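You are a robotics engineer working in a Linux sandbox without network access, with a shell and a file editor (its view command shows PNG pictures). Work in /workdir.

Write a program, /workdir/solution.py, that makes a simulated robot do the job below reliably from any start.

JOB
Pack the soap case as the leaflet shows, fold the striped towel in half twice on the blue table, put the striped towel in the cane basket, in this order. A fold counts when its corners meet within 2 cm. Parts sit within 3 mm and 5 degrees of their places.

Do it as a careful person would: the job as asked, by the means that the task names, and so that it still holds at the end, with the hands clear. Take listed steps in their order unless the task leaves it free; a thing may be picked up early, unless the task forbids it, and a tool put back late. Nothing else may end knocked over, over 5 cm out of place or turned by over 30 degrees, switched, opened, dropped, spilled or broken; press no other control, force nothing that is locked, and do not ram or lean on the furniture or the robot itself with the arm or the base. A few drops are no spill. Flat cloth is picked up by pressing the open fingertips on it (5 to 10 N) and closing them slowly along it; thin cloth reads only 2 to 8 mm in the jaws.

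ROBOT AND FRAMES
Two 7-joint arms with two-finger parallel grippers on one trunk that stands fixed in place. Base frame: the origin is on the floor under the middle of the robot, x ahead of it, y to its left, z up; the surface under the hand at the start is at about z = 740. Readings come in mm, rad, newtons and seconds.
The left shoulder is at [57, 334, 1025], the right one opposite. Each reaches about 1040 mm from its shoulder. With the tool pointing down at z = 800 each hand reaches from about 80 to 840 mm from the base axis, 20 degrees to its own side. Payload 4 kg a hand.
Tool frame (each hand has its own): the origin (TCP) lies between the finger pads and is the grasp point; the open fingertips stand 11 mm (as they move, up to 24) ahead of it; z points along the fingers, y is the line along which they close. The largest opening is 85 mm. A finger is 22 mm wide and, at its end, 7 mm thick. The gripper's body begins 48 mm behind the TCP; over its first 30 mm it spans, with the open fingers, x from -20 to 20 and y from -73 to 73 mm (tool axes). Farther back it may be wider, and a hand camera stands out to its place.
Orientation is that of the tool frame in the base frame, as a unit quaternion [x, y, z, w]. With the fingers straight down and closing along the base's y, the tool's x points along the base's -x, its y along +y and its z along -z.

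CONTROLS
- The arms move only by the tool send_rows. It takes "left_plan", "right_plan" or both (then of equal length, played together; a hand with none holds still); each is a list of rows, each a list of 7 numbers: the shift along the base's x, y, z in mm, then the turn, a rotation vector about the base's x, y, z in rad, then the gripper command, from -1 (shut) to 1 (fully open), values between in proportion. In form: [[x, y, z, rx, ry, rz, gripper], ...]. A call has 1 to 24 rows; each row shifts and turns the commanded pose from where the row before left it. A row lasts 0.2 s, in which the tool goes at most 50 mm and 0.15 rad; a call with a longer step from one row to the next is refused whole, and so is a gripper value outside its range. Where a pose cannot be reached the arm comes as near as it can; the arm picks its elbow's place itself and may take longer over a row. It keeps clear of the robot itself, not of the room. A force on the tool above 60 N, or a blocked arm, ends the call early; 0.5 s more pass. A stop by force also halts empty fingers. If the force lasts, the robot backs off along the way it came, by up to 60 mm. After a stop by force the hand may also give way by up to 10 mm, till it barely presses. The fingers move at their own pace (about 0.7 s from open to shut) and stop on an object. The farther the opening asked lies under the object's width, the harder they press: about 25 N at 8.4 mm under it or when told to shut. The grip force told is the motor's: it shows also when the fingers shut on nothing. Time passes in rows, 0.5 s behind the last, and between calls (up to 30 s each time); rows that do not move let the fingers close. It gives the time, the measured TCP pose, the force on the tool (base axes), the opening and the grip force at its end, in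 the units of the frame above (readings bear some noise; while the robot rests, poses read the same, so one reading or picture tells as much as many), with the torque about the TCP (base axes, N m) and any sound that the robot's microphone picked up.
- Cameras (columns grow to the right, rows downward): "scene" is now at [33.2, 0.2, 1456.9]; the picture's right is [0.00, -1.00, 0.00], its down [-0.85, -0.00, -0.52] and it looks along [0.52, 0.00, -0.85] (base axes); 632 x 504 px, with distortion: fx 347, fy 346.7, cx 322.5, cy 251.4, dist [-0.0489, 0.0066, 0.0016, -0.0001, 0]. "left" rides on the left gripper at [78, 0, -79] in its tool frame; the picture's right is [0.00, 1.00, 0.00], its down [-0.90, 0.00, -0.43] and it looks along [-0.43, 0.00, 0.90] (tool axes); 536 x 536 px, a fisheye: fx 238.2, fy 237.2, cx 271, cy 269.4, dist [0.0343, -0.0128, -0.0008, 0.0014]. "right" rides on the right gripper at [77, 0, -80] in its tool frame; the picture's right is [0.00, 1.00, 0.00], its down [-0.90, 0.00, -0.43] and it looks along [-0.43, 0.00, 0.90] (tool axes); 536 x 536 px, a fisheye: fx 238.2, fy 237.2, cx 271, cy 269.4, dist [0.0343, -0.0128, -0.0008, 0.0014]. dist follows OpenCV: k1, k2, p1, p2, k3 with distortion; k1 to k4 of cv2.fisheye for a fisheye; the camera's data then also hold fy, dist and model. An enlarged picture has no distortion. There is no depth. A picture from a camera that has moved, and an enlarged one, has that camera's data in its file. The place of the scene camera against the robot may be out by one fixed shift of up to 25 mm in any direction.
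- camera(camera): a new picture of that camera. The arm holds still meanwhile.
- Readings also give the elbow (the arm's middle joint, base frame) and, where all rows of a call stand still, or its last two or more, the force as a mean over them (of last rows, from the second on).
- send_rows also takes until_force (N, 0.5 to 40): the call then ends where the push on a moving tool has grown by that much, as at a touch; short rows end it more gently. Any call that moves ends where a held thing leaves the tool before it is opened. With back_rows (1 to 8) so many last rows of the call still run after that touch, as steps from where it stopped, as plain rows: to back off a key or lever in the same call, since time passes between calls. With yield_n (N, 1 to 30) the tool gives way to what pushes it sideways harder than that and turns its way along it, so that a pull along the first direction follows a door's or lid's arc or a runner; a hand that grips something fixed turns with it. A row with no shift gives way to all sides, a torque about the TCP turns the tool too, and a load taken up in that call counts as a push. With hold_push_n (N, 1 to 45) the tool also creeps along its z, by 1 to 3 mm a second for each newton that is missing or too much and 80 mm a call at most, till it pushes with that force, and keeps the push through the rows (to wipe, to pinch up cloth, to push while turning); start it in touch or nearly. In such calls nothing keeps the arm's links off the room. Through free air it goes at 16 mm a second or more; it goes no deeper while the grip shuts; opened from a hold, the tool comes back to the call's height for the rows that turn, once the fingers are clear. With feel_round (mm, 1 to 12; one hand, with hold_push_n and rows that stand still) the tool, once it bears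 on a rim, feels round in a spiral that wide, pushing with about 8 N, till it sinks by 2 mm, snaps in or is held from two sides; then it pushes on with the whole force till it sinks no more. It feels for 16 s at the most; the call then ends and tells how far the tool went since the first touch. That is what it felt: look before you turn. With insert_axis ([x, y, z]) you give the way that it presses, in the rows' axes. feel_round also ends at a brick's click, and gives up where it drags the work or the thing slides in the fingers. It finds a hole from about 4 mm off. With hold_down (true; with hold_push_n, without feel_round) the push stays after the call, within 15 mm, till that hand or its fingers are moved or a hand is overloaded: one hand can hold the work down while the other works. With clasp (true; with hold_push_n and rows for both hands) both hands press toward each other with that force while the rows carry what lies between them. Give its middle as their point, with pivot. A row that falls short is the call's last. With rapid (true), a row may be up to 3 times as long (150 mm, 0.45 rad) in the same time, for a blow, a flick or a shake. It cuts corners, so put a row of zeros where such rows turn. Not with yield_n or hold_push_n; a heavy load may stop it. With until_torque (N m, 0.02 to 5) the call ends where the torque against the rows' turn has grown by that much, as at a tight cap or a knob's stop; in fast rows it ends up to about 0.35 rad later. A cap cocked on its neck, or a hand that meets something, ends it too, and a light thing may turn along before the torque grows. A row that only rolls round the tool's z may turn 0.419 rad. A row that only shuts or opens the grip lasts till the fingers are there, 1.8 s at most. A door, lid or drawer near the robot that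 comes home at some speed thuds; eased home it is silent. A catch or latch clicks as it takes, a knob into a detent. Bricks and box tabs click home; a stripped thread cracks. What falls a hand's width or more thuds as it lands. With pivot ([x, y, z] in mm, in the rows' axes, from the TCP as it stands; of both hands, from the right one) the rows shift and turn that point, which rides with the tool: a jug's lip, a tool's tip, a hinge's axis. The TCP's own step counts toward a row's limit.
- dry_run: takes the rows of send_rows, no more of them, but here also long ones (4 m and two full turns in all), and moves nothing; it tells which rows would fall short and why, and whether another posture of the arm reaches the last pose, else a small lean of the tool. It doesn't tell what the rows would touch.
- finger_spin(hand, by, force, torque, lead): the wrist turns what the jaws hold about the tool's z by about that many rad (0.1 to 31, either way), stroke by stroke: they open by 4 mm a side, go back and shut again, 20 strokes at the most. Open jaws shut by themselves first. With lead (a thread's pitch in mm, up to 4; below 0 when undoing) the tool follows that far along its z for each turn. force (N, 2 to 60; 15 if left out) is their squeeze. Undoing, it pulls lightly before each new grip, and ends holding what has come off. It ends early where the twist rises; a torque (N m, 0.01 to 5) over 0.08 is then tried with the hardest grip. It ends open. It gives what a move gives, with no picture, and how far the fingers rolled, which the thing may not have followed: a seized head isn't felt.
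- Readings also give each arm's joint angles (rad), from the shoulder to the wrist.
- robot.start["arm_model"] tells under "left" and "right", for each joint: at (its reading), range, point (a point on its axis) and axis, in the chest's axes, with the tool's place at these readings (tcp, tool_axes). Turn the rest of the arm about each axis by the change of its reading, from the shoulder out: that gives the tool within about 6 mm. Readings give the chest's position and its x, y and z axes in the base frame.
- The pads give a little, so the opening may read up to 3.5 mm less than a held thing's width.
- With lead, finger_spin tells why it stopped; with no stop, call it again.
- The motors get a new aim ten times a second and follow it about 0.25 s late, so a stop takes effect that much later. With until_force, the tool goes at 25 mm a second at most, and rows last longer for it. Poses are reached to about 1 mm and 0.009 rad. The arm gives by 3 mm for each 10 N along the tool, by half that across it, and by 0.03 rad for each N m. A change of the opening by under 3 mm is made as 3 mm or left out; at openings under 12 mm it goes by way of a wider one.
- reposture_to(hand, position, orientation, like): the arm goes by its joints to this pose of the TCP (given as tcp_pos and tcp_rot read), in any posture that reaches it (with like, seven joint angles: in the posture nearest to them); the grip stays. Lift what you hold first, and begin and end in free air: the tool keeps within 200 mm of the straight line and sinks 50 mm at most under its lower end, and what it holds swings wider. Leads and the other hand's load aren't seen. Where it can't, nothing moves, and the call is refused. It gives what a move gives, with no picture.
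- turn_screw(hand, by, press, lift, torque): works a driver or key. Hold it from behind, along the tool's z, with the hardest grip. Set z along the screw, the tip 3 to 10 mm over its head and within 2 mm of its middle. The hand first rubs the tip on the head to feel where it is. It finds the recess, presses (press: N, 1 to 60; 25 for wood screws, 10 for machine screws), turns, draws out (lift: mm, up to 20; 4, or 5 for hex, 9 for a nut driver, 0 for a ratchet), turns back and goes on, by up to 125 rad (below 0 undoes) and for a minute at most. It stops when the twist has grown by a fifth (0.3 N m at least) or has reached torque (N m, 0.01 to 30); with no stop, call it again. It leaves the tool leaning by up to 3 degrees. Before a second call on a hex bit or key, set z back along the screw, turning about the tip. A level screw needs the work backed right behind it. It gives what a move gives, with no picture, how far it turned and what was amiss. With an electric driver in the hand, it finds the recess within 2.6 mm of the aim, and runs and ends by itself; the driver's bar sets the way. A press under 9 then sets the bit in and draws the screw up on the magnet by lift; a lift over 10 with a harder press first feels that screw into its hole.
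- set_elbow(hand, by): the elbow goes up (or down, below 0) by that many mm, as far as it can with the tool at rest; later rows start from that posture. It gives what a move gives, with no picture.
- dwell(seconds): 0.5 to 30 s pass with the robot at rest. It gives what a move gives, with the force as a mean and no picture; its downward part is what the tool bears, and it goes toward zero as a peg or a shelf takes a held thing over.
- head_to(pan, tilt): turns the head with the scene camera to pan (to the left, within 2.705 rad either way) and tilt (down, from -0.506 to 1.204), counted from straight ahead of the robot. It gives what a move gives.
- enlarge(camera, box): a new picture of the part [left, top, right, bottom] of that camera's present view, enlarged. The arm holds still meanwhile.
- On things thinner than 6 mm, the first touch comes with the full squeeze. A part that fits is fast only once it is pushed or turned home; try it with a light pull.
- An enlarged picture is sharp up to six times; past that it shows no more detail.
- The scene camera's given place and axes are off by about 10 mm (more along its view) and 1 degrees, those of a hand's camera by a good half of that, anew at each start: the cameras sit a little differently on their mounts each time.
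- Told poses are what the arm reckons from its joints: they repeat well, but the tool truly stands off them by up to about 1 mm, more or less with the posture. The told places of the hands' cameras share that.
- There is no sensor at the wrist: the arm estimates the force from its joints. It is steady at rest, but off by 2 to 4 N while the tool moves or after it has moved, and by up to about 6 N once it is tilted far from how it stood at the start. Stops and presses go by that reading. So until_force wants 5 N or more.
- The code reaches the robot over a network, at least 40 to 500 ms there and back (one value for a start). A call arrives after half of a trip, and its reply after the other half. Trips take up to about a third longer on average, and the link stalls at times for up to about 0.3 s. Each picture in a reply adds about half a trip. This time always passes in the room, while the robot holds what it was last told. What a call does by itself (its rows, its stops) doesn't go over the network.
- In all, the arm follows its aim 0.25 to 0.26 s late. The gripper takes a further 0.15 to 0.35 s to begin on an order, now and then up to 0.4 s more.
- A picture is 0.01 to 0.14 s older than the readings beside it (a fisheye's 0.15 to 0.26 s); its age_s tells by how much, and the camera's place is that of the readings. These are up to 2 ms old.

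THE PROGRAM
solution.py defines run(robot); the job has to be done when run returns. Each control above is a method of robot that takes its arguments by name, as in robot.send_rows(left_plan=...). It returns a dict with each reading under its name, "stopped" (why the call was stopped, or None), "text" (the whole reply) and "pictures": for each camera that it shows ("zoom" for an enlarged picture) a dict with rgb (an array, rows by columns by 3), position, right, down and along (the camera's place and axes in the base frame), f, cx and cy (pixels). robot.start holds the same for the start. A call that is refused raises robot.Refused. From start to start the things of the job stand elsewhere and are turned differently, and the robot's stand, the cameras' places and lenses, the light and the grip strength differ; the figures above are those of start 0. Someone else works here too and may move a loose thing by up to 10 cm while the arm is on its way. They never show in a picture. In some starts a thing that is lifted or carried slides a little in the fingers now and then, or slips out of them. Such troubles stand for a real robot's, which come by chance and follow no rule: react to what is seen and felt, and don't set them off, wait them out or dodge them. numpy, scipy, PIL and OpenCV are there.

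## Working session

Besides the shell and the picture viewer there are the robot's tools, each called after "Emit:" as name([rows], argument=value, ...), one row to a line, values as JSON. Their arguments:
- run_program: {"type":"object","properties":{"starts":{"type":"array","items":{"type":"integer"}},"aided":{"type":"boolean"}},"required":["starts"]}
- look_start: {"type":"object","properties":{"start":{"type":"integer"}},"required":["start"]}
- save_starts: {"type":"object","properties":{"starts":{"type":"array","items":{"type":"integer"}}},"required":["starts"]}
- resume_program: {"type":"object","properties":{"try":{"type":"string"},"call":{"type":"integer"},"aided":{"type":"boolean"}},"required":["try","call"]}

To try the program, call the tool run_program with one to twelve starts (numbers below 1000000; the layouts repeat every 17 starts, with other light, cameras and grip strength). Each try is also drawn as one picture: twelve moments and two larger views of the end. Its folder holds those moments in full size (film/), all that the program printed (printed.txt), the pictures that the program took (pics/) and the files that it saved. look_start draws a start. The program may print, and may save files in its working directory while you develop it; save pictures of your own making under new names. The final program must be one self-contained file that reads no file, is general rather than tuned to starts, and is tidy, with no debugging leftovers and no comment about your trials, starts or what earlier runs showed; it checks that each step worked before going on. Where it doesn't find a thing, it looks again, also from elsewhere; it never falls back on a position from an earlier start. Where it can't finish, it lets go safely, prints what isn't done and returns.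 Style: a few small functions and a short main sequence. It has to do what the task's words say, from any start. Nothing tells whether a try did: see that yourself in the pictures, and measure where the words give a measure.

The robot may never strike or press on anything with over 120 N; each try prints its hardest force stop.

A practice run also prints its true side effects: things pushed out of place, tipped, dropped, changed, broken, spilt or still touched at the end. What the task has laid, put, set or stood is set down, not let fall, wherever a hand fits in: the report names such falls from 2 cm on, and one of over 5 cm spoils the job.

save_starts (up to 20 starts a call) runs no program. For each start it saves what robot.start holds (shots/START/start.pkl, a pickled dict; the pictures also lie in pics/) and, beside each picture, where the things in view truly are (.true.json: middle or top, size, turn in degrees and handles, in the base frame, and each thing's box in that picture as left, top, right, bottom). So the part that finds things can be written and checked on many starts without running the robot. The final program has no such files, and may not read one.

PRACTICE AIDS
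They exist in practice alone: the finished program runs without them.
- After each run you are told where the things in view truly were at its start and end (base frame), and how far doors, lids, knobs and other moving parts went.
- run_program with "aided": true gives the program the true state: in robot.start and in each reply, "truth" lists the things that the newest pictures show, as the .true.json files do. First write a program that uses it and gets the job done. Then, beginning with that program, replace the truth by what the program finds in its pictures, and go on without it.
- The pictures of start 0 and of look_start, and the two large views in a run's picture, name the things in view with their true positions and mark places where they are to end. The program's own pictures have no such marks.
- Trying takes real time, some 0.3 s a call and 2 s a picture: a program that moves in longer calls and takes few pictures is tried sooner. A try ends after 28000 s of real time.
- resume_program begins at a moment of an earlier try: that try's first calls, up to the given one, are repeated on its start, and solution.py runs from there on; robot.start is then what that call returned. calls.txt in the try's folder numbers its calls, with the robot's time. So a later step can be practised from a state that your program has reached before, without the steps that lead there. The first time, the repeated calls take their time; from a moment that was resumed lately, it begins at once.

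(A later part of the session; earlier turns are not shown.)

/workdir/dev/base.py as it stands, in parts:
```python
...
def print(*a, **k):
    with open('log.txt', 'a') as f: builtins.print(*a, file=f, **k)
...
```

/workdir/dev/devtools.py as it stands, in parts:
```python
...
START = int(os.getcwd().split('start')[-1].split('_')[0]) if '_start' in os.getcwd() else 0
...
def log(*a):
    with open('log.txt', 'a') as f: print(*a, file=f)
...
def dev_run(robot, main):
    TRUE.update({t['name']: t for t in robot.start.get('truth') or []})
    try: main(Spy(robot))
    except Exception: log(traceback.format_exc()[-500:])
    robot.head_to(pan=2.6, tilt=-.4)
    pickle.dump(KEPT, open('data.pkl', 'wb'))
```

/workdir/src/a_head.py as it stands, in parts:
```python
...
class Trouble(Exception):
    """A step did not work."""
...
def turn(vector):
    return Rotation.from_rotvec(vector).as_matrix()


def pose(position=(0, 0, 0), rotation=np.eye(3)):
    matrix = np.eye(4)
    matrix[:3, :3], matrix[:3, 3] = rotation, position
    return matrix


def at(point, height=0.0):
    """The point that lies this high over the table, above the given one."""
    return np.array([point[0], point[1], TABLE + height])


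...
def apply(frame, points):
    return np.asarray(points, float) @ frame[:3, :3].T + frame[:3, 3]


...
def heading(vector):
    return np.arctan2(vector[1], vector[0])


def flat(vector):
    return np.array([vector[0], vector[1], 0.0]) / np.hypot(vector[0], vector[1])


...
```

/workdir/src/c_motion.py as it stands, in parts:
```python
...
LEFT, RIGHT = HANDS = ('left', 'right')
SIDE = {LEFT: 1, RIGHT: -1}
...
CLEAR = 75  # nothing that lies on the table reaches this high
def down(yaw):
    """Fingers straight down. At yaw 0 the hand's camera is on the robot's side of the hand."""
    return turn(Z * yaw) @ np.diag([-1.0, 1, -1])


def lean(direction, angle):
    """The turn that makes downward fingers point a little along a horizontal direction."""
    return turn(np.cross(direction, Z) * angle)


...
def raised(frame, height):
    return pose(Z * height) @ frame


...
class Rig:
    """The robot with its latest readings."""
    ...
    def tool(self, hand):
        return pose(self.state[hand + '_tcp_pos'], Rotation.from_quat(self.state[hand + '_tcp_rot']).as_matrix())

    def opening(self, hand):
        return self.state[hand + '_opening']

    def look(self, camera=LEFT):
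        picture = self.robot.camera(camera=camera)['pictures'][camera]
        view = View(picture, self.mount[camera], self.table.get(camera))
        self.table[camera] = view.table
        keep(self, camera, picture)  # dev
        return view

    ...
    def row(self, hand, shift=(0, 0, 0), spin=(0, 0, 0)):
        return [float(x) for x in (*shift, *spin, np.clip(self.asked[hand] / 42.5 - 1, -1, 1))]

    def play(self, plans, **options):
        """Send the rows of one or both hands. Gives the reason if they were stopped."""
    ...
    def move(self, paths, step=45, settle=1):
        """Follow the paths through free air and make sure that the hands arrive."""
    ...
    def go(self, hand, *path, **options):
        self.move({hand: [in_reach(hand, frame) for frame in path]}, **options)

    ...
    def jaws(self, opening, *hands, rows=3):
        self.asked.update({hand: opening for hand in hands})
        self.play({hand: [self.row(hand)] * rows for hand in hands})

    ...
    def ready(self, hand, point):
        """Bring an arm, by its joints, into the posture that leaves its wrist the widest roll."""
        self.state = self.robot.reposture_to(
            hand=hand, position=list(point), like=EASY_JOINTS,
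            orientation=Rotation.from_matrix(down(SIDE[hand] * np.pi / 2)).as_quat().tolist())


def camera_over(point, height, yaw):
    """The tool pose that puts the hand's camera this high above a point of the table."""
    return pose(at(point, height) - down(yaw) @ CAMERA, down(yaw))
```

```bash
cd /workdir
cat > src/e_cloth.py <<'E'
# ---------------------------------------------------------------- handling cloth

def fingertips(point, height, rotation):
    """The tool pose that has the shut fingertips this high above a point of the table."""
    return pose(at(point, height) - rotation[:, 2] * 24, rotation)


def press(rig, plans, force):
    """Play rows while the hands press down. Cloth that springs out of the jaws ends a call; go on from there."""
    while next(iter(plans.values())):
        stop = rig.play(plans, hold_push_n=force)
        if not stop:
            return
        if 'left the tool' not in stop:
            raise Trouble('the fingers met something on the towel')
        done = int(re.search(r'row (\d+)', stop).group(1))
        plans = {hand: rows[done:] for hand, rows in plans.items()}


def pinch(rig, grips, opening, force=7, creep=np.zeros(3)):
    """Press the open fingers on the cloth and close them slowly. With creep, the hand follows one finger."""
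    rig.asked.update({hand: opening for hand in grips})
    rig.move({hand: [raised(grip, CLEAR), raised(grip, 10)] for hand, grip in grips.items()})
    press(rig, {hand: [rig.row(hand)] * 8 for hand in grips}, force)
    plans = {hand: [] for hand in grips}
    for narrower in [*np.linspace(opening, 15, round(opening / 6 - 1.5))[1:], 0, 0, 0, 0]:
        for hand in grips:
            shift = creep * (max(rig.asked[hand], 4) - max(narrower, 4)) / 2
            rig.asked[hand] = narrower
            plans[hand].append(rig.row(hand, shift))
    press(rig, plans, force)
    for _ in range(3):
        if min(rig.state[hand + '_grip_force'] for hand in grips) > 14:
            break
        rig.play({hand: [rig.row(hand, Z)] + [rig.row(hand)] * 4 for hand in grips})
    log('   pinch', *[(rig.opening(h), rig.state[h + '_grip_force']) for h in grips])  # dev


def crease(point, yaw, height=0.0, tilt=0.0):
    """The frame of a held crease: y runs along it, x is the way it is laid; tilt makes the fingertips trail."""
    return pose(at(point, height), turn(Z * yaw) @ lean(-X, tilt))


def carry(rig, grips, start, frames, **options):
    """Take the hands, which hold the cloth at grips, along with a frame that goes from start through frames."""
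    rig.move({hand: [frame @ np.linalg.inv(start) @ grip for frame in frames] for hand, grip in grips.items()},
             **{'step': 20, **options})


def lift(rig, grips, start, point, yaw, height):
    """Lift the cloth till it hangs, turning it and taking it to a point on the way. Gives the crease's frame there."""
    origin, first = start[:3, 3], heading(start[:, 0])
    rig.move({hand: [raised(rig.tool(hand), 30)] for hand in grips}, step=15, settle=0)
    frames = [crease(origin + (at(point) - origin) * share, first + (yaw - first) * share, height * up) for share, up
              in ((0, .3), (.05, .55), (.15, .8), (.3, 1), (.5, 1), (.75, 1), (1, 1))]
    carry(rig, grips, start, frames, settle=3)
    return frames[-1]


def lay(rig, grips, start, point, yaw, path, opening=38):
    """Lay the hanging cloth down along (distance, height, tilt) steps from a point, let go and lift the hands off."""
    way = turn(Z * yaw) @ X
    carry(rig, grips, start, [crease(at(point) + way * far, yaw, height, tilt) for far, height, tilt in path])
    rig.jaws(opening, *grips, rows=4)
    far, height, tilt = path[-1]
    carry(rig, grips, start, [crease(at(point) + way * (far + 20), yaw, height + 20, tilt),
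                              crease(at(point) + way * far, yaw, 150)], step=25)


def graze(length):
    """The path that lets cloth hanging by this length touch the table with its hem first, and draws it out flat."""
    steps = [(0, length + 12), (25, length - 2), (55, length - 20), (length + 55, 9)]
    return [(far, height, .35 * far / steps[-1][0]) for far, height in steps]


E
cat > dev/tw.py <<'E'
def truth(rig, name='striped towel'):
    rig.robot.camera(camera='scene'); return TRUE[name]
def corners(rig): return np.array(truth(rig)['own_corners'], float)
def spread(c): return round(max(np.linalg.norm(p-q) for p in c for q in c))
def rel(rig, tag, yaw=0):
    c = corners(rig); t = TRUE['striped towel']; m = c.mean(0); d = turn(Z*yaw)@X; e = np.cross(Z, d)
    log('  ', tag, ' '.join('%s(%d,%d,%d)' % (n, round((p-m)@d), round((p-m)@e), p[2]-741) for n, p in zip(('NL','NR','FR','FL'), c)), 'at %d,%d'%tuple(m[:2]), 'top', int(t['top_z']-741), 'S', spread(c)); return c
def shot(rig, hand, point, height=260, yaw=None):
    rig.go(hand, camera_over(point, height, SIDE[hand]*np.pi/2 if yaw is None else yaw), settle=2); return rig.look(hand)
def home(robot):
    rig = Rig(robot); rig.ready(RIGHT, (480, -300, 1000)); rig.ready(LEFT, (480, 300, 1000)); return rig
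def reach_lean(hand, point, way):
    for a in np.arange(0, .9, .02):
        if np.linalg.norm(at(point, 25) - 310*(lean(way, a)@-Z) - (57, 334*SIDE[hand], 1025)) < 715: break
    return a
def approach(rig, grips, ey):
    rig.move({h: [pose(at(g[:3, 3]+ey*130*SIDE[h], 140), down(heading(ey)-np.pi/2+2.4*SIDE[h])), pose(at(g[:3, 3]+ey*130*SIDE[h], 140), g[:3, :3])] for h, g in grips.items()}, settle=0)
def axes(c):
    ey = flat(c[0]+c[3]-c[1]-c[2]); ex = np.cross(ey, Z); return ex, ey, heading(ex)
def short1(rig):
    c = corners(rig); ex, ey, yaw = axes(c); nl, nr, fr, fl = c
    P = {LEFT: (fl+nl)/2-ey*16, RIGHT: (fr+nr)/2+ey*4}
    grips = {h: fingertips(P[h], 0, down(yaw+SIDE[h]*np.pi/2)) for h in HANDS}
    pinch(rig, grips, 50); start = crease((P[LEFT]+P[RIGHT])/2, yaw); to = start[:3, 3]+ex*(415-start[0, 3])
    rig.move({h: [raised(rig.tool(h), 30)] for h in HANDS}, step=15, settle=0)
    carry(rig, grips, start, [raised(start, 137), crease(to, yaw, 137)], settle=3)
    lay(rig, grips, start, to, yaw, graze(120)); return rel(rig, 'fold1', yaw), ex, ey, yaw
def short2(rig, c, ex, ey, yaw, tx=127, oh=-.5, ot=-6, lt=.25, ds=4):
    M = c.mean(0); A = ex*(((c[0]+c[1])/2)@ex+3.5-2.5-11)+ey*(((c[2]+c[3])/2)@ey+2.5+oh); B = M+ex*tx+ey*ot
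    grips = {LEFT: fingertips(A, 0, lean(ex, -.02)@down(yaw+np.pi-.06)), RIGHT: fingertips(B, 0, lean(-ex, lt)@down(yaw-np.pi))}
    approach(rig, grips, ey); pinch(rig, grips, 48); grips[RIGHT] = pose(ex*ds)@grips[RIGHT]
    start = crease((A+B)/2, yaw+np.pi/2); lift(rig, grips, start, (420, 0), 0, 205); rel(rig, 'hang2')
    lay(rig, grips, start, (420, 0), 0, [(-95,205,0),(-95,130,0),(150,100,.2),(205,11,.25)]); return rel(rig, 'fold2')
def long1(rig, x0=415, wipe=False):
    c = corners(rig); ex, ey, yaw = axes(c); nl, nr, fr, fl = c
    N, F = (nl+nr)/2+ex*20, (fl+fr)/2; way = flat(F-N); yaw = heading(way); a = reach_lean(LEFT, F, way)
    grips = {LEFT: fingertips(F, 0, lean(way, a)@down(yaw+np.pi)), RIGHT: fingertips(N, 0, down(yaw-np.pi))}
    approach(rig, grips, ey); pinch(rig, grips, 50); start = crease((N+F)/2, yaw-np.pi/2); to = (x0, start[1, 3]*.6)
    lift(rig, grips, start, to, 0, 200); rel(rig, 'hang1 lean %.2f' % a)
    lay(rig, grips, start, to, 0, [(-95,200,0),(-95,130,0),(150,100,.2),(225,10,.3)] if wipe else graze(183)); return rel(rig, 'fold1')
def long2(rig, c, ot=4, tx=190, oh=0, gap=2.5, lt=0, ds=0):
    nl, nr, fr, fl = c; ey = flat(fr+fl-nr-nl); ex = np.cross(ey, Z); yaw = heading(ex); M = c.mean(0); mid = ((nr+fr)/2)@ey
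    A = ex*(((nl+fl)/2)@ex+6-gap-11)+ey*(mid+oh); B = ex*(M@ex+tx)+ey*(mid+ot)
    grips = {LEFT: fingertips(A, 0, lean(ex, -.02)@down(yaw+np.pi)), RIGHT: fingertips(B, 0, lean(-ex, lt)@down(yaw-np.pi))}
    approach(rig, grips, ey); pinch(rig, grips, 48); grips[RIGHT] = pose(ex*ds)@grips[RIGHT]; rig.look(LEFT)
    start = crease((A+B)/2, yaw+np.pi/2); to = (430, M[1]); lift(rig, grips, start, to, 0, 140); rel(rig, 'hang2'); rig.look(LEFT)
    lay(rig, grips, start, to, 0, graze(120)); return rel(rig, 'fold2')
def basket(rig):
    t = truth(rig, 'hamam basket'); return at(t['top']), np.radians(t['yaw']+90)
def transfer(rig, E, length, across, o=56, out=6, F=8, low=False):
    rig.go(LEFT, pose((480, 300, 950), down(1.6)), settle=0)
    P = at(E)-X*(o/2-out); grips = {RIGHT: raised(fingertips(P, 0, down(-np.pi/2)), 4)}
    pinch(rig, grips, o, F, X*-1); rel(rig, 'grasp'); rig.look(RIGHT)
    grips = {RIGHT: rig.tool(RIGHT)}; start = crease(apply(grips[RIGHT], Z*24), 0); p = start[:3, 3]
    C, a = basket(rig); a -= np.pi/2*across; d = turn(Z*a)@X; half = 100 if across else 135
    if low:
        rig.move({RIGHT: [raised(rig.tool(RIGHT), 15)]}, step=15, settle=0); q = C-d*(half+30)
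        carry(rig, grips, start, [crease(p+(q-p)*s, a*min(1, 2*s), 15+45*s) for s in (.25, .5, .75, 1)], step=15)
        path = [(-half, low, .1), (length/2-25, low, .2), (length/2+5, 16, .2)]
    else:
        carry(rig, grips, start, [crease(p-X*x, 0, z) for x, z in [(0,20),(15,60),(.3*length,.65*length),(.55*length,length),(.6*length,length+40)]]); rel(rig, 'hang3')
        carry(rig, grips, start, [crease(C-d*(half+40), a, length+55)], step=25, settle=3)
        path = [(-half-40, length*.75, 0), (length/4, 80, .1), (length/2+5, 16, .2)]
    lay(rig, grips, start, C, a, path, 36); rel(rig, 'END', a); shot(rig, RIGHT, C)
E
cat > dev/m2.py <<'E'
def main(robot):
    rig = home(robot); V = START//17 % 12; log('V', V)
    if V < 6:
        c = long1(rig, wipe=V % 2); shot(rig, LEFT, c.mean(0)+X*80)
        c = long2(rig, c, ot=[4, -13, -4][V//2]); shot(rig, LEFT, c.mean(0)+X*60-Y*90)
        transfer(rig, c.mean(0)+X*133-Y*98, 138, True, low=60*(V % 2))
    else:
        c = short2(rig, *short1(rig)); shot(rig, LEFT, c.mean(0)+X*90-Y*60)
        transfer(rig, c.mean(0)+X*190-Y*[66, 66, 35][V % 3], 200, False, o=[56, 44][V//9])
def run(robot): dev_run(robot, main)
E
cat > dev/build.sh <<'E'
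#!/bin/bash
cd /workdir; cat src/a_head.py src/b_vision.py src/c_motion.py src/d_case.py $(ls src/[e-y]_*.py 2>/dev/null) dev/devtools.py $@ > solution.py; python3 -c "exec(open('solution.py').read())"
E
dev/build.sh dev/tw.py dev/m2.py; python3 -c "
print([(204*4+17*v+l) for v,l in enumerate([0,5,8,6,11,0,0,5,8,6,11,1])])"; grep -h 'fold2\|free\|FOLD2\|grasp' runs/026*/log.txt | head -3; sed -n 1,30p dev/e4.py | head -20
```

```text
[816, 838, 858, 873, 895, 901, 918, 940, 960, 975, 997, 1004]
   FOLD2 NL(-9,18,0) NR(-17,26,0) FR(-22,-54,11) FL(47,10,0) at 444,-114 top 42 S 95
   FOLD2 NL(10,14,0) NR(-6,11,1) FR(-12,5,0) FL(8,-30,0) at 467,23 top 42 S 44
   FOLD2 NL(14,21,0) NR(5,11,0) FR(-14,-10,1) FL(-4,-22,0) at 464,29 top 32 S 47
def path3(b, P, R, d, pts, step=25):
    """pts: (x, z, lean hem, lean tied)"""
    def pose(h, x, z, lh, lt):
        Q = tilt(-d, lh if h=='left' else lt) @ R[h]; return tipto(P[h]+d*x, 740+z, Q, 24), Q, None
    go2(b, {h: [pose(h, *p) for p in pts] for h in P}, 'lay', step=step)
def main(robot):
    b=Bot(robot); b.grip={h:-1 for h in H}; X=np.array([1.,0,0]); Y=np.array([0,1.,0])
    R={h:b.rot(h) for h in H}; P={h:at(b.pos(h)+R[h][:,2]*24,0) for h in H}; rel(b,'start')
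    for tag,lh,lt,ds in [('ref',.2,.2,0),('t-.2',.2,-.2,0),('t-.45',.2,-.45,0),('ref',.2,.2,0),('h-.3',-.3,.2,0),('ds3',.2,.2,3),('ds6',.2,.2,3),('ds9',.2,.2,3),('ds9 t-.2',.2,-.2,0),('ds-3',.2,.2,-12)]:
        P['right']=P['right']-Y*ds
        path3(b,P,R,X,[(0,215,lh,lt),(0,215,lh,lt)]); rel(b,tag+' hang')
        path3(b,P,R,X,[(-95,205,0,0),(-95,120,0,0),(0,108,lh,lt),(150,90,lh,lt),(205,11,lh,lt)]); rel(b,tag+' laid')
        path3(b,P,R,X,[(150,120,lh,lt)])
```

```bash
cd /workdir && cat dev/tw.py && cat dev/m2.py && cat src/e_cloth.py
```

```text
def truth(rig, name='striped towel'):
    rig.robot.camera(camera='scene'); return TRUE[name]
def corners(rig): return np.array(truth(rig)['own_corners'], float)
def spread(c): return round(max(np.linalg.norm(p-q) for p in c for q in c))
def rel(rig, tag, yaw=0):
    c = corners(rig); t = TRUE['striped towel']; m = c.mean(0); d = turn(Z*yaw)@X; e = np.cross(Z, d)
    log('  ', tag, ' '.join('%s(%d,%d,%d)' % (n, round((p-m)@d), round((p-m)@e), p[2]-741) for n, p in zip(('NL','NR','FR','FL'), c)), 'at %d,%d'%tuple(m[:2]), 'top', int(t['top_z']-741), 'S', spread(c)); return c
def shot(rig, hand, point, height=260, yaw=None):
    rig.go(hand, camera_over(point, height, SIDE[hand]*np.pi/2 if yaw is None else yaw), settle=2); return rig.look(hand)
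def home(robot):
    rig = Rig(robot); rig.ready(RIGHT, (480, -300, 1000)); rig.ready(LEFT, (480, 300, 1000)); return rig
def reach_lean(hand, point, way):
    for a in np.arange(0, .9, .02):
        if np.linalg.norm(at(point, 25) - 310*(lean(way, a)@-Z) - (57, 334*SIDE[hand], 1025)) < 715: break
    return a
def approach(rig, grips, ey):
    rig.move({h: [pose(at(g[:3, 3]+ey*130*SIDE[h], 140), down(heading(ey)-np.pi/2+2.4*SIDE[h])), pose(at(g[:3, 3]+ey*130*SIDE[h], 140), g[:3, :3])] for h, g in grips.items()}, settle=0)
def axes(c):
    ey = flat(c[0]+c[3]-c[1]-c[2]); ex = np.cross(ey, Z); return ex, ey, heading(ex)
def short1(rig):
    c = corners(rig); ex, ey, yaw = axes(c); nl, nr, fr, fl = c
    P = {LEFT: (fl+nl)/2-ey*16, RIGHT: (fr+nr)/2+ey*4}
    grips = {h: fingertips(P[h], 0, down(yaw+SIDE[h]*np.pi/2)) for h in HANDS}
    pinch(rig, grips, 50); start = crease((P[LEFT]+P[RIGHT])/2, yaw); to = start[:3, 3]+ex*(415-start[0, 3])
    rig.move({h: [raised(rig.tool(h), 30)] for h in HANDS}, step=15, settle=0)
    carry(rig, grips, start, [raised(start, 137), crease(to, yaw, 137)], settle=3)
    lay(rig, grips, start, to, yaw, graze(120)); return rel(rig, 'fold1', yaw), ex, ey, yaw
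def short2(rig, c, ex, ey, yaw, tx=127, oh=-.5, ot=-6, lt=.25, ds=4):
    M = c.mean(0); A = ex*(((c[0]+c[1])/2)@ex+3.5-2.5-11)+ey*(((c[2]+c[3])/2)@ey+2.5+oh); B = M+ex*tx+ey*ot
    grips = {LEFT: fingertips(A, 0, lean(ex, -.02)@down(yaw+np.pi-.06)), RIGHT: fingertips(B, 0, lean(-ex, lt)@down(yaw-np.pi))}
    approach(rig, grips, ey); pinch(rig, grips, 48); grips[RIGHT] = pose(ex*ds)@grips[RIGHT]
    start = crease((A+B)/2, yaw+np.pi/2); lift(rig, grips, start, (420, 0), 0, 205); rel(rig, 'hang2')
    lay(rig, grips, start, (420, 0), 0, [(-95,205,0),(-95,130,0),(150,100,.2),(205,11,.25)]); return rel(rig, 'fold2')
def long1(rig, x0=415, wipe=False):
    c = corners(rig); ex, ey, yaw = axes(c); nl, nr, fr, fl = c
    N, F = (nl+nr)/2+ex*20, (fl+fr)/2; way = flat(F-N); yaw = heading(way); a = reach_lean(LEFT, F, way)
    grips = {LEFT: fingertips(F, 0, lean(way, a)@down(yaw+np.pi)), RIGHT: fingertips(N, 0, down(yaw-np.pi))}
    approach(rig, grips, ey); pinch(rig, grips, 50); start = crease((N+F)/2, yaw-np.pi/2); to = (x0, start[1, 3]*.6)
    lift(rig, grips, start, to, 0, 200); rel(rig, 'hang1 lean %.2f' % a)
    lay(rig, grips, start, to, 0, [(-95,200,0),(-95,130,0),(150,100,.2),(225,10,.3)] if wipe else graze(183)); return rel(rig, 'fold1')
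def long2(rig, c, ot=4, tx=190, oh=0, gap=2.5, lt=0, ds=0):
    nl, nr, fr, fl = c; ey = flat(fr+fl-nr-nl); ex = np.cross(ey, Z); yaw = heading(ex); M = c.mean(0); mid = ((nr+fr)/2)@ey
    A = ex*(((nl+fl)/2)@ex+6-gap-11)+ey*(mid+oh); B = ex*(M@ex+tx)+ey*(mid+ot)
    grips = {LEFT: fingertips(A, 0, lean(ex, -.02)@down(yaw+np.pi)), RIGHT: fingertips(B, 0, lean(-ex, lt)@down(yaw-np.pi))}
    approach(rig, grips, ey); pinch(rig, grips, 48); grips[RIGHT] = pose(ex*ds)@grips[RIGHT]; rig.look(LEFT)
    start = crease((A+B)/2, yaw+np.pi/2); to = (430, M[1]); lift(rig, grips, start, to, 0, 140); rel(rig, 'hang2'); rig.look(LEFT)
    lay(rig, grips, start, to, 0, graze(120)); return rel(rig, 'fold2')
def basket(rig):
    t = truth(rig, 'hamam basket'); return at(t['top']), np.radians(t['yaw']+90)
def transfer(rig, E, length, across, o=56, out=6, F=8, low=False):
    rig.go(LEFT, pose((480, 300, 950), down(1.6)), settle=0)
    P = at(E)-X*(o/2-out); grips = {RIGHT: raised(fingertips(P, 0, down(-np.pi/2)), 4)}
    pinch(rig, grips, o, F, X*-1); rel(rig, 'grasp'); rig.look(RIGHT)
    grips = {RIGHT: rig.tool(RIGHT)}; start = crease(apply(grips[RIGHT], Z*24), 0); p = start[:3, 3]
    C, a = basket(rig); a -= np.pi/2*across; d = turn(Z*a)@X; half = 100 if across else 135
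    if low:
        rig.move({RIGHT: [raised(rig.tool(RIGHT), 15)]}, step=15, settle=0); q = C-d*(half+30)
        carry(rig, grips, start, [crease(p+(q-p)*s, a*min(1, 2*s), 15+45*s) for s in (.25, .5, .75, 1)], step=15)
        path = [(-half, low, .1), (length/2-25, low, .2), (length/2+5, 16, .2)]
    else:
        carry(rig, grips, start, [crease(p-X*x, 0, z) for x, z in [(0,20),(15,60),(.3*length,.65*length),(.55*length,length),(.6*length,length+40)]]); rel(rig, 'hang3')
        carry(rig, grips, start, [crease(C-d*(half+40), a, length+55)], step=25, settle=3)
        path = [(-half-40, length*.75, 0), (length/4, 80, .1), (length/2+5, 16, .2)]
    lay(rig, grips, start, C, a, path, 36); rel(rig, 'END', a); shot(rig, RIGHT, C)
def main(robot):
    rig = home(robot); V = START//17 % 12; log('V', V)
    if V < 6:
        c = long1(rig, wipe=V % 2); shot(rig, LEFT, c.mean(0)+X*80)
        c = long2(rig, c, ot=[4, -13, -4][V//2]); shot(rig, LEFT, c.mean(0)+X*60-Y*90)
        transfer(rig, c.mean(0)+X*133-Y*98, 138, True, low=60*(V % 2))
    else:
        c = short2(rig, *short1(rig)); shot(rig, LEFT, c.mean(0)+X*90-Y*60)
        transfer(rig, c.mean(0)+X*190-Y*[66, 66, 35][V % 3], 200, False, o=[56, 44][V//9])
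def run(robot): dev_run(robot, main)
# ---------------------------------------------------------------- handling cloth

def fingertips(point, height, rotation):
    """The tool pose that has the shut fingertips this high above a point of the table."""
    return pose(at(point, height) - rotation[:, 2] * 24, rotation)


def press(rig, plans, force):
    """Play rows while the hands press down. Cloth that springs out of the jaws ends a call; go on from there."""
    while next(iter(plans.values())):
        stop = rig.play(plans, hold_push_n=force)
        if not stop:
            return
        if 'left the tool' not in stop:
            raise Trouble('the fingers met something on the towel')
        done = int(re.search(r'row (\d+)', stop).group(1))
        plans = {hand: rows[done:] for hand, rows in plans.items()}


def pinch(rig, grips, opening, force=7, creep=np.zeros(3)):
    """Press the open fingers on the cloth and close them slowly. With creep, the hand follows one finger."""
    rig.asked.update({hand: opening for hand in grips})
    rig.move({hand: [raised(grip, CLEAR), raised(grip, 10)] for hand, grip in grips.items()})
    press(rig, {hand: [rig.row(hand)] * 8 for hand in grips}, force)
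    plans = {hand: [] for hand in grips}
    for narrower in [*np.linspace(opening, 15, round(opening / 6 - 1.5))[1:], 0, 0, 0, 0]:
        for hand in grips:
            shift = creep * (max(rig.asked[hand], 4) - max(narrower, 4)) / 2
            rig.asked[hand] = narrower
            plans[hand].append(rig.row(hand, shift))
    press(rig, plans, force)
    for _ in range(3):
        if min(rig.state[hand + '_grip_force'] for hand in grips) > 14:
            break
        rig.play({hand: [rig.row(hand, Z)] + [rig.row(hand)] * 4 for hand in grips})
    log('   pinch', *[(rig.opening(h), rig.state[h + '_grip_force']) for h in grips])  # dev


def crease(point, yaw, height=0.0, tilt=0.0):
    """The frame of a held crease: y runs along it, x is the way it is laid; tilt makes the fingertips trail."""
    return pose(at(point, height), turn(Z * yaw) @ lean(-X, tilt))


def carry(rig, grips, start, frames, **options):
    """Take the hands, which hold the cloth at grips, along with a frame that goes from start through frames."""
    rig.move({hand: [frame @ np.linalg.inv(start) @ grip for frame in frames] for hand, grip in grips.items()},
             **{'step': 20, **options})


def lift(rig, grips, start, point, yaw, height):
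    """Lift the cloth till it hangs, turning it and taking it to a point on the way. Gives the crease's frame there."""
    origin, first = start[:3, 3], heading(start[:, 0])
    rig.move({hand: [raised(rig.tool(hand), 30)] for hand in grips}, step=15, settle=0)
    frames = [crease(origin + (at(point) - origin) * share, first + (yaw - first) * share, height * up) for share, up
              in ((0, .3), (.05, .55), (.15, .8), (.3, 1), (.5, 1), (.75, 1), (1, 1))]
    carry(rig, grips, start, frames, settle=3)
    return frames[-1]


def lay(rig, grips, start, point, yaw, path, opening=38):
    """Lay the hanging cloth down along (distance, height, tilt) steps from a point, let go and lift the hands off."""
    way = turn(Z * yaw) @ X
    carry(rig, grips, start, [crease(at(point) + way * far, yaw, height, tilt) for far, height, tilt in path])
    rig.jaws(opening, *grips, rows=4)
    far, height, tilt = path[-1]
    carry(rig, grips, start, [crease(at(point) + way * (far + 20), yaw, height + 20, tilt),
                              crease(at(point) + way * far, yaw, 150)], step=25)


def graze(length):
    """The path that lets cloth hanging by this length touch the table with its hem first, and draws it out flat."""
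    steps = [(0, length + 12), (25, length - 2), (55, length - 20), (length + 55, 9)]
    return [(far, height, .35 * far / steps[-1][0]) for far, height in steps]
```

```bash
cd /workdir && cat src/a_head.py src/c_motion.py dev/devtools.py dev/build.sh
```

```text
"""Pack the soap case, fold the striped towel twice and put it in the cane basket.

Lengths are mm and angles rad, in the robot's base frame. A pose is a 4x4 matrix.
"""
import re
from collections import namedtuple

import cv2
import numpy as np
from scipy.optimize import least_squares
from scipy.spatial.transform import Rotation

TABLE = 740.0
X, Y, Z = np.eye(3)


class Trouble(Exception):
    """A step did not work."""


# ---------------------------------------------------------------- geometry

def turn(vector):
    return Rotation.from_rotvec(vector).as_matrix()


def pose(position=(0, 0, 0), rotation=np.eye(3)):
    matrix = np.eye(4)
    matrix[:3, :3], matrix[:3, 3] = rotation, position
    return matrix


def at(point, height=0.0):
    """The point that lies this high over the table, above the given one."""
    return np.array([point[0], point[1], TABLE + height])


def standing(point, yaw, height=0.0):
    return pose(at(point, height), turn(Z * yaw))


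def apply(frame, points):
    return np.asarray(points, float) @ frame[:3, :3].T + frame[:3, 3]


def nudge(frame, step):
    """Shift and turn a frame by six numbers given in its own axes."""
    return frame @ pose(step[:3], turn(step[3:]))


def heading(vector):
    return np.arctan2(vector[1], vector[0])


def flat(vector):
    return np.array([vector[0], vector[1], 0.0]) / np.hypot(vector[0], vector[1])


def wrap(angle, period=2 * np.pi):
    return (angle + period / 2) % period - period / 2


def apart(a, b):
    """Horizontal distance of two poses."""
    return np.linalg.norm(a[:2, 3] - b[:2, 3])


def outline(length, width, height, radius=0.0):
    """Points round a level rectangle whose corners are rounded off."""
    points = []
    for quarter, (a, b) in enumerate(((1, 1), (-1, 1), (-1, -1), (1, -1))):
        for angle in (quarter + np.linspace(0, 1, 9 if radius else 1)) * np.pi / 2:
            points.append((a * (length / 2 - radius) + radius * np.cos(angle),
                           b * (width / 2 - radius) + radius * np.sin(angle), height))
    return points


def solid(length, width, radius, *levels):
    """A convex body from its outline at several (height, inset) levels."""
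    return [point for height, inset in levels
            for point in outline(length - 2 * inset, width - 2 * inset, height, max(radius - inset, 0))]


# ---------------------------------------------------------------- moving

LEFT, RIGHT = HANDS = ('left', 'right')
SIDE = {LEFT: 1, RIGHT: -1}
CAMERA = np.array([78.0, 0, -79])
EASY_JOINTS = [-.36, .37, -.6, 1.62, .22, 1.21, 1.29]
CLEAR = 75  # nothing that lies on the table reaches this high


def down(yaw):
    """Fingers straight down. At yaw 0 the hand's camera is on the robot's side of the hand."""
    return turn(Z * yaw) @ np.diag([-1.0, 1, -1])


def lean(direction, angle):
    """The turn that makes downward fingers point a little along a horizontal direction."""
    return turn(np.cross(direction, Z) * angle)


def tips_ahead(opening):
    return np.sqrt(57.15 ** 2 - (opening / 2 - 4.9) ** 2) - 32


def hand_yaw(hand, frame):
    """The yaw as in down(), counted through the range that this wrist can roll."""
    return SIDE[hand] * ((SIDE[hand] * heading(-frame[:3, 0]) + .3) % (2 * np.pi) - .3)


def raised(frame, height):
    return pose(Z * height) @ frame


def in_reach(hand, frame):
    """The same place, with the fingers leaning outward as far as the arm needs to get there."""
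    shoulder, point = np.array([57, 334 * SIDE[hand], 1025]), frame[:3, 3]
    for angle in np.arange(0, .8, .01):
        rotation = lean(flat(point - shoulder), angle) @ frame[:3, :3]
        if np.linalg.norm(point - 310 * rotation[:, 2] - shoulder) < 719:
            break
    return pose(point, rotation)


class Rig:
    """The robot with its latest readings."""

    def __init__(self, robot):
        self.robot, self.state = robot, robot.start
        self.asked = {hand: 85.0 for hand in HANDS}
        self.mount = {name: np.zeros(6) for name in (LEFT, RIGHT, 'scene')}
        self.table = {}

    def tool(self, hand):
        return pose(self.state[hand + '_tcp_pos'], Rotation.from_quat(self.state[hand + '_tcp_rot']).as_matrix())

    def opening(self, hand):
        return self.state[hand + '_opening']

    def look(self, camera=LEFT):
        picture = self.robot.camera(camera=camera)['pictures'][camera]
        view = View(picture, self.mount[camera], self.table.get(camera))
        self.table[camera] = view.table
        keep(self, camera, picture)  # dev
        return view

    def closer(self, view, points):
        """An enlarged picture of these points of the left hand's present view."""
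        pixels = view.project(points)
        middle, half = (pixels.min(0) + pixels.max(0)) / 2, np.ptp(pixels, axis=0).max() / 2 + 8
        box = np.clip(np.r_[middle - half, middle + half], 0, len(view.rgb) - 1)
        picture = self.robot.enlarge(camera=LEFT, box=[int(x) for x in box])['pictures']['zoom']
        keep(self, 'zoom', picture)  # dev
        return View(picture, self.mount[LEFT], view.table)

    def row(self, hand, shift=(0, 0, 0), spin=(0, 0, 0)):
        return [float(x) for x in (*shift, *spin, np.clip(self.asked[hand] / 42.5 - 1, -1, 1))]

    def play(self, plans, **options):
        """Send the rows of one or both hands. Gives the reason if they were stopped."""
        for first in range(0, len(next(iter(plans.values()))), 24):
            rows = {hand + '_plan': plan[first:first + 24] for hand, plan in plans.items()}
            self.state = self.robot.send_rows(**rows, **options)
            if self.state['stopped']:
                log('    stop', self.state['stopped'][:70])  # dev
                return self.state['stopped']
        return None

    def plan(self, paths, step, settle):
        """Rows that take each hand through its list of poses, all hands in time with each other."""
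        plans = {hand: [] for hand in paths}
        now = {hand: self.tool(hand) for hand in paths}
        for goals in zip(*paths.values()):
            legs = {}
            for hand, goal in zip(paths, goals):
                roll = hand_yaw(hand, goal) - hand_yaw(hand, now[hand])
                tilt = Rotation.from_matrix(goal[:3, :3] @ (turn(Z * roll) @ now[hand][:3, :3]).T).as_rotvec()
                legs[hand] = goal[:3, 3] - now[hand][:3, 3], roll, tilt
                now[hand] = goal
            count = int(max(1 + max(np.linalg.norm(shift) / step, np.hypot(roll, np.linalg.norm(tilt)) / .14)
                            for shift, roll, tilt in legs.values()))
            for hand, (shift, roll, tilt) in legs.items():
                turns = [turn(turn(Z * roll * (s - 1)) @ tilt * s) @ turn(Z * roll * s) for s in np.linspace(0, 1, count + 1)]
                plans[hand] += [self.row(hand, shift / count, Rotation.from_matrix(b @ a.T).as_rotvec())
                                for a, b in zip(turns, turns[1:])]
        return {hand: rows + [self.row(hand)] * settle for hand, rows in plans.items()}

    def move(self, paths, step=45, settle=1):
        """Follow the paths through free air and make sure that the hands arrive."""
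        stop = self.play(self.plan(paths, step, settle))
        if stop and 'left the tool' in stop:
            stop = self.play(self.plan({hand: path[-1:] for hand, path in paths.items()}, step, settle))
        for hand, path in paths.items():
            if stop or np.linalg.norm(self.tool(hand)[:3, 3] - path[-1][:3, 3]) > 10:
                raise Trouble(f'the {hand} hand did not get to its place')

    def go(self, hand, *path, **options):
        self.move({hand: [in_reach(hand, frame) for frame in path]}, **options)

    def feel(self, hand, goal, step=5, force=7):
        """Go slowly toward a pose till something is touched. Gives the height that was still missing."""
        self.play(self.plan({hand: [goal]}, step, 0), until_force=force)
        return self.tool(hand)[2, 3] - goal[2, 3]

    def jaws(self, opening, *hands, rows=3):
        self.asked.update({hand: opening for hand in hands})
        self.play({hand: [self.row(hand)] * rows for hand in hands})

    def rise(self, hand, height=CLEAR + 30, step=30):
        """Go straight up till the tool point is this high above the table."""
        tool = self.tool(hand)
        if tool[2, 3] < TABLE + height - 1:
            self.go(hand, raised(tool, TABLE + height - tool[2, 3]), step=step, settle=0)

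    def ready(self, hand, point):
        """Bring an arm, by its joints, into the posture that leaves its wrist the widest roll."""
        self.state = self.robot.reposture_to(
            hand=hand, position=list(point), like=EASY_JOINTS,
            orientation=Rotation.from_matrix(down(SIDE[hand] * np.pi / 2)).as_quat().tolist())


def camera_over(point, height, yaw):
    """The tool pose that puts the hand's camera this high above a point of the table."""
    return pose(at(point, height) - down(yaw) @ CAMERA, down(yaw))


# ---- dev tools
import os, pickle, traceback
START = int(os.getcwd().split('start')[-1].split('_')[0]) if '_start' in os.getcwd() else 0
KEPT = []; TRUE = {}
NAMES = {'soap case': 'copper soap case', 'lid': 'copper case lid', 'strainer': 'soap strainer'}
def log(*a):
    with open('log.txt', 'a') as f: print(*a, file=f)
def keep(rig, camera, picture):
    import inspect
    KEPT.append(dict(tag='/'.join(f.function for f in inspect.stack()[2:5]), cam=camera, pic=picture, tool={h: rig.tool(h) for h in HANDS}, mount=rig.mount[LEFT], table=dict(rig.table), time=rig.state['time'], opening=rig.opening(LEFT), truth=dict(TRUE), notes=[]))
def sound(rig):
    return [l for l in rig.state['text'].split('\n') if 'sound' in l.lower() or 'click' in l.lower() or 'thud' in l.lower()]
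def note(rig, tag, part, frame, before=None):
    KEPT[-1]['notes'].append((tag, part.name, frame))
    t = TRUE.get(NAMES.get(part.name, part.name)); s = ''
    if t: s += ' true%s' % (frame[:2, 3] - t['centre'][:2]).round(1)
    if before is not None: s += ' moved%s %.2f' % ((frame - before)[:2, 3].round(1), np.degrees(wrap(heading(frame[:, 0]) - heading(before[:, 0]), np.pi)))
    log('%.0f' % rig.state['time'], tag, part.name, s)
def report(rig, part, place, frame):
    c, t = TRUE.get('copper soap case'), TRUE.get(NAMES.get(part.name, part.name)); s = ''
    if c and t: s = 'true %s foot %d yaw %d tilt %d' % ((turn(-Z * heading(place[:, 0])) @ (np.array(t['centre']) - c['centre']))[:2].round(1), t['foot_top_z'][0], (t['yaw'] - c['yaw'] + 90) % 180 - 90, t['tilt'])
    log('   =>', part.name, None if frame is None else (np.linalg.inv(place) @ frame)[:3, 3].round(1), frame is not None and round(misplaced(place, frame), 2), s)
def inhand(rig, part, want, seen, met):
    d = np.linalg.inv(want) @ seen; t = TRUE.get(NAMES.get(part.name, part.name)); s = ''
    KEPT[-1]['notes'].append(('inhand', part.name, want))
    if t: s = 'true %s tilt %d' % ((apply(np.linalg.inv(want), t['centre']) - Z * t['size'][2] / 2).round(1), t['tilt'])
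    log('   in hand', d[:3, 3].round(1), np.degrees(Rotation.from_matrix(d[:3, :3]).as_rotvec()).round(1), round(met, 2), s)
class Spy:
    def __init__(self, robot): self.r = robot; self.start = robot.start; self.Refused = robot.Refused
    def __getattr__(self, name):
        def call(**kw):
            r = getattr(self.r, name)(**kw)
            if name in ('camera', 'enlarge'): TRUE.update({t['name']: t for t in r.get('truth') or []})
            return r
        return call
def dev_run(robot, main):
    TRUE.update({t['name']: t for t in robot.start.get('truth') or []})
    try: main(Spy(robot))
    except Exception: log(traceback.format_exc()[-500:])
    robot.head_to(pan=2.6, tilt=-.4)
    pickle.dump(KEPT, open('data.pkl', 'wb'))
#!/bin/bash
cd /workdir; cat src/a_head.py src/b_vision.py src/c_motion.py src/d_case.py $(ls src/[e-y]_*.py 2>/dev/null) dev/devtools.py $@ > solution.py; python3 -c "exec(open('solution.py').read())"
```

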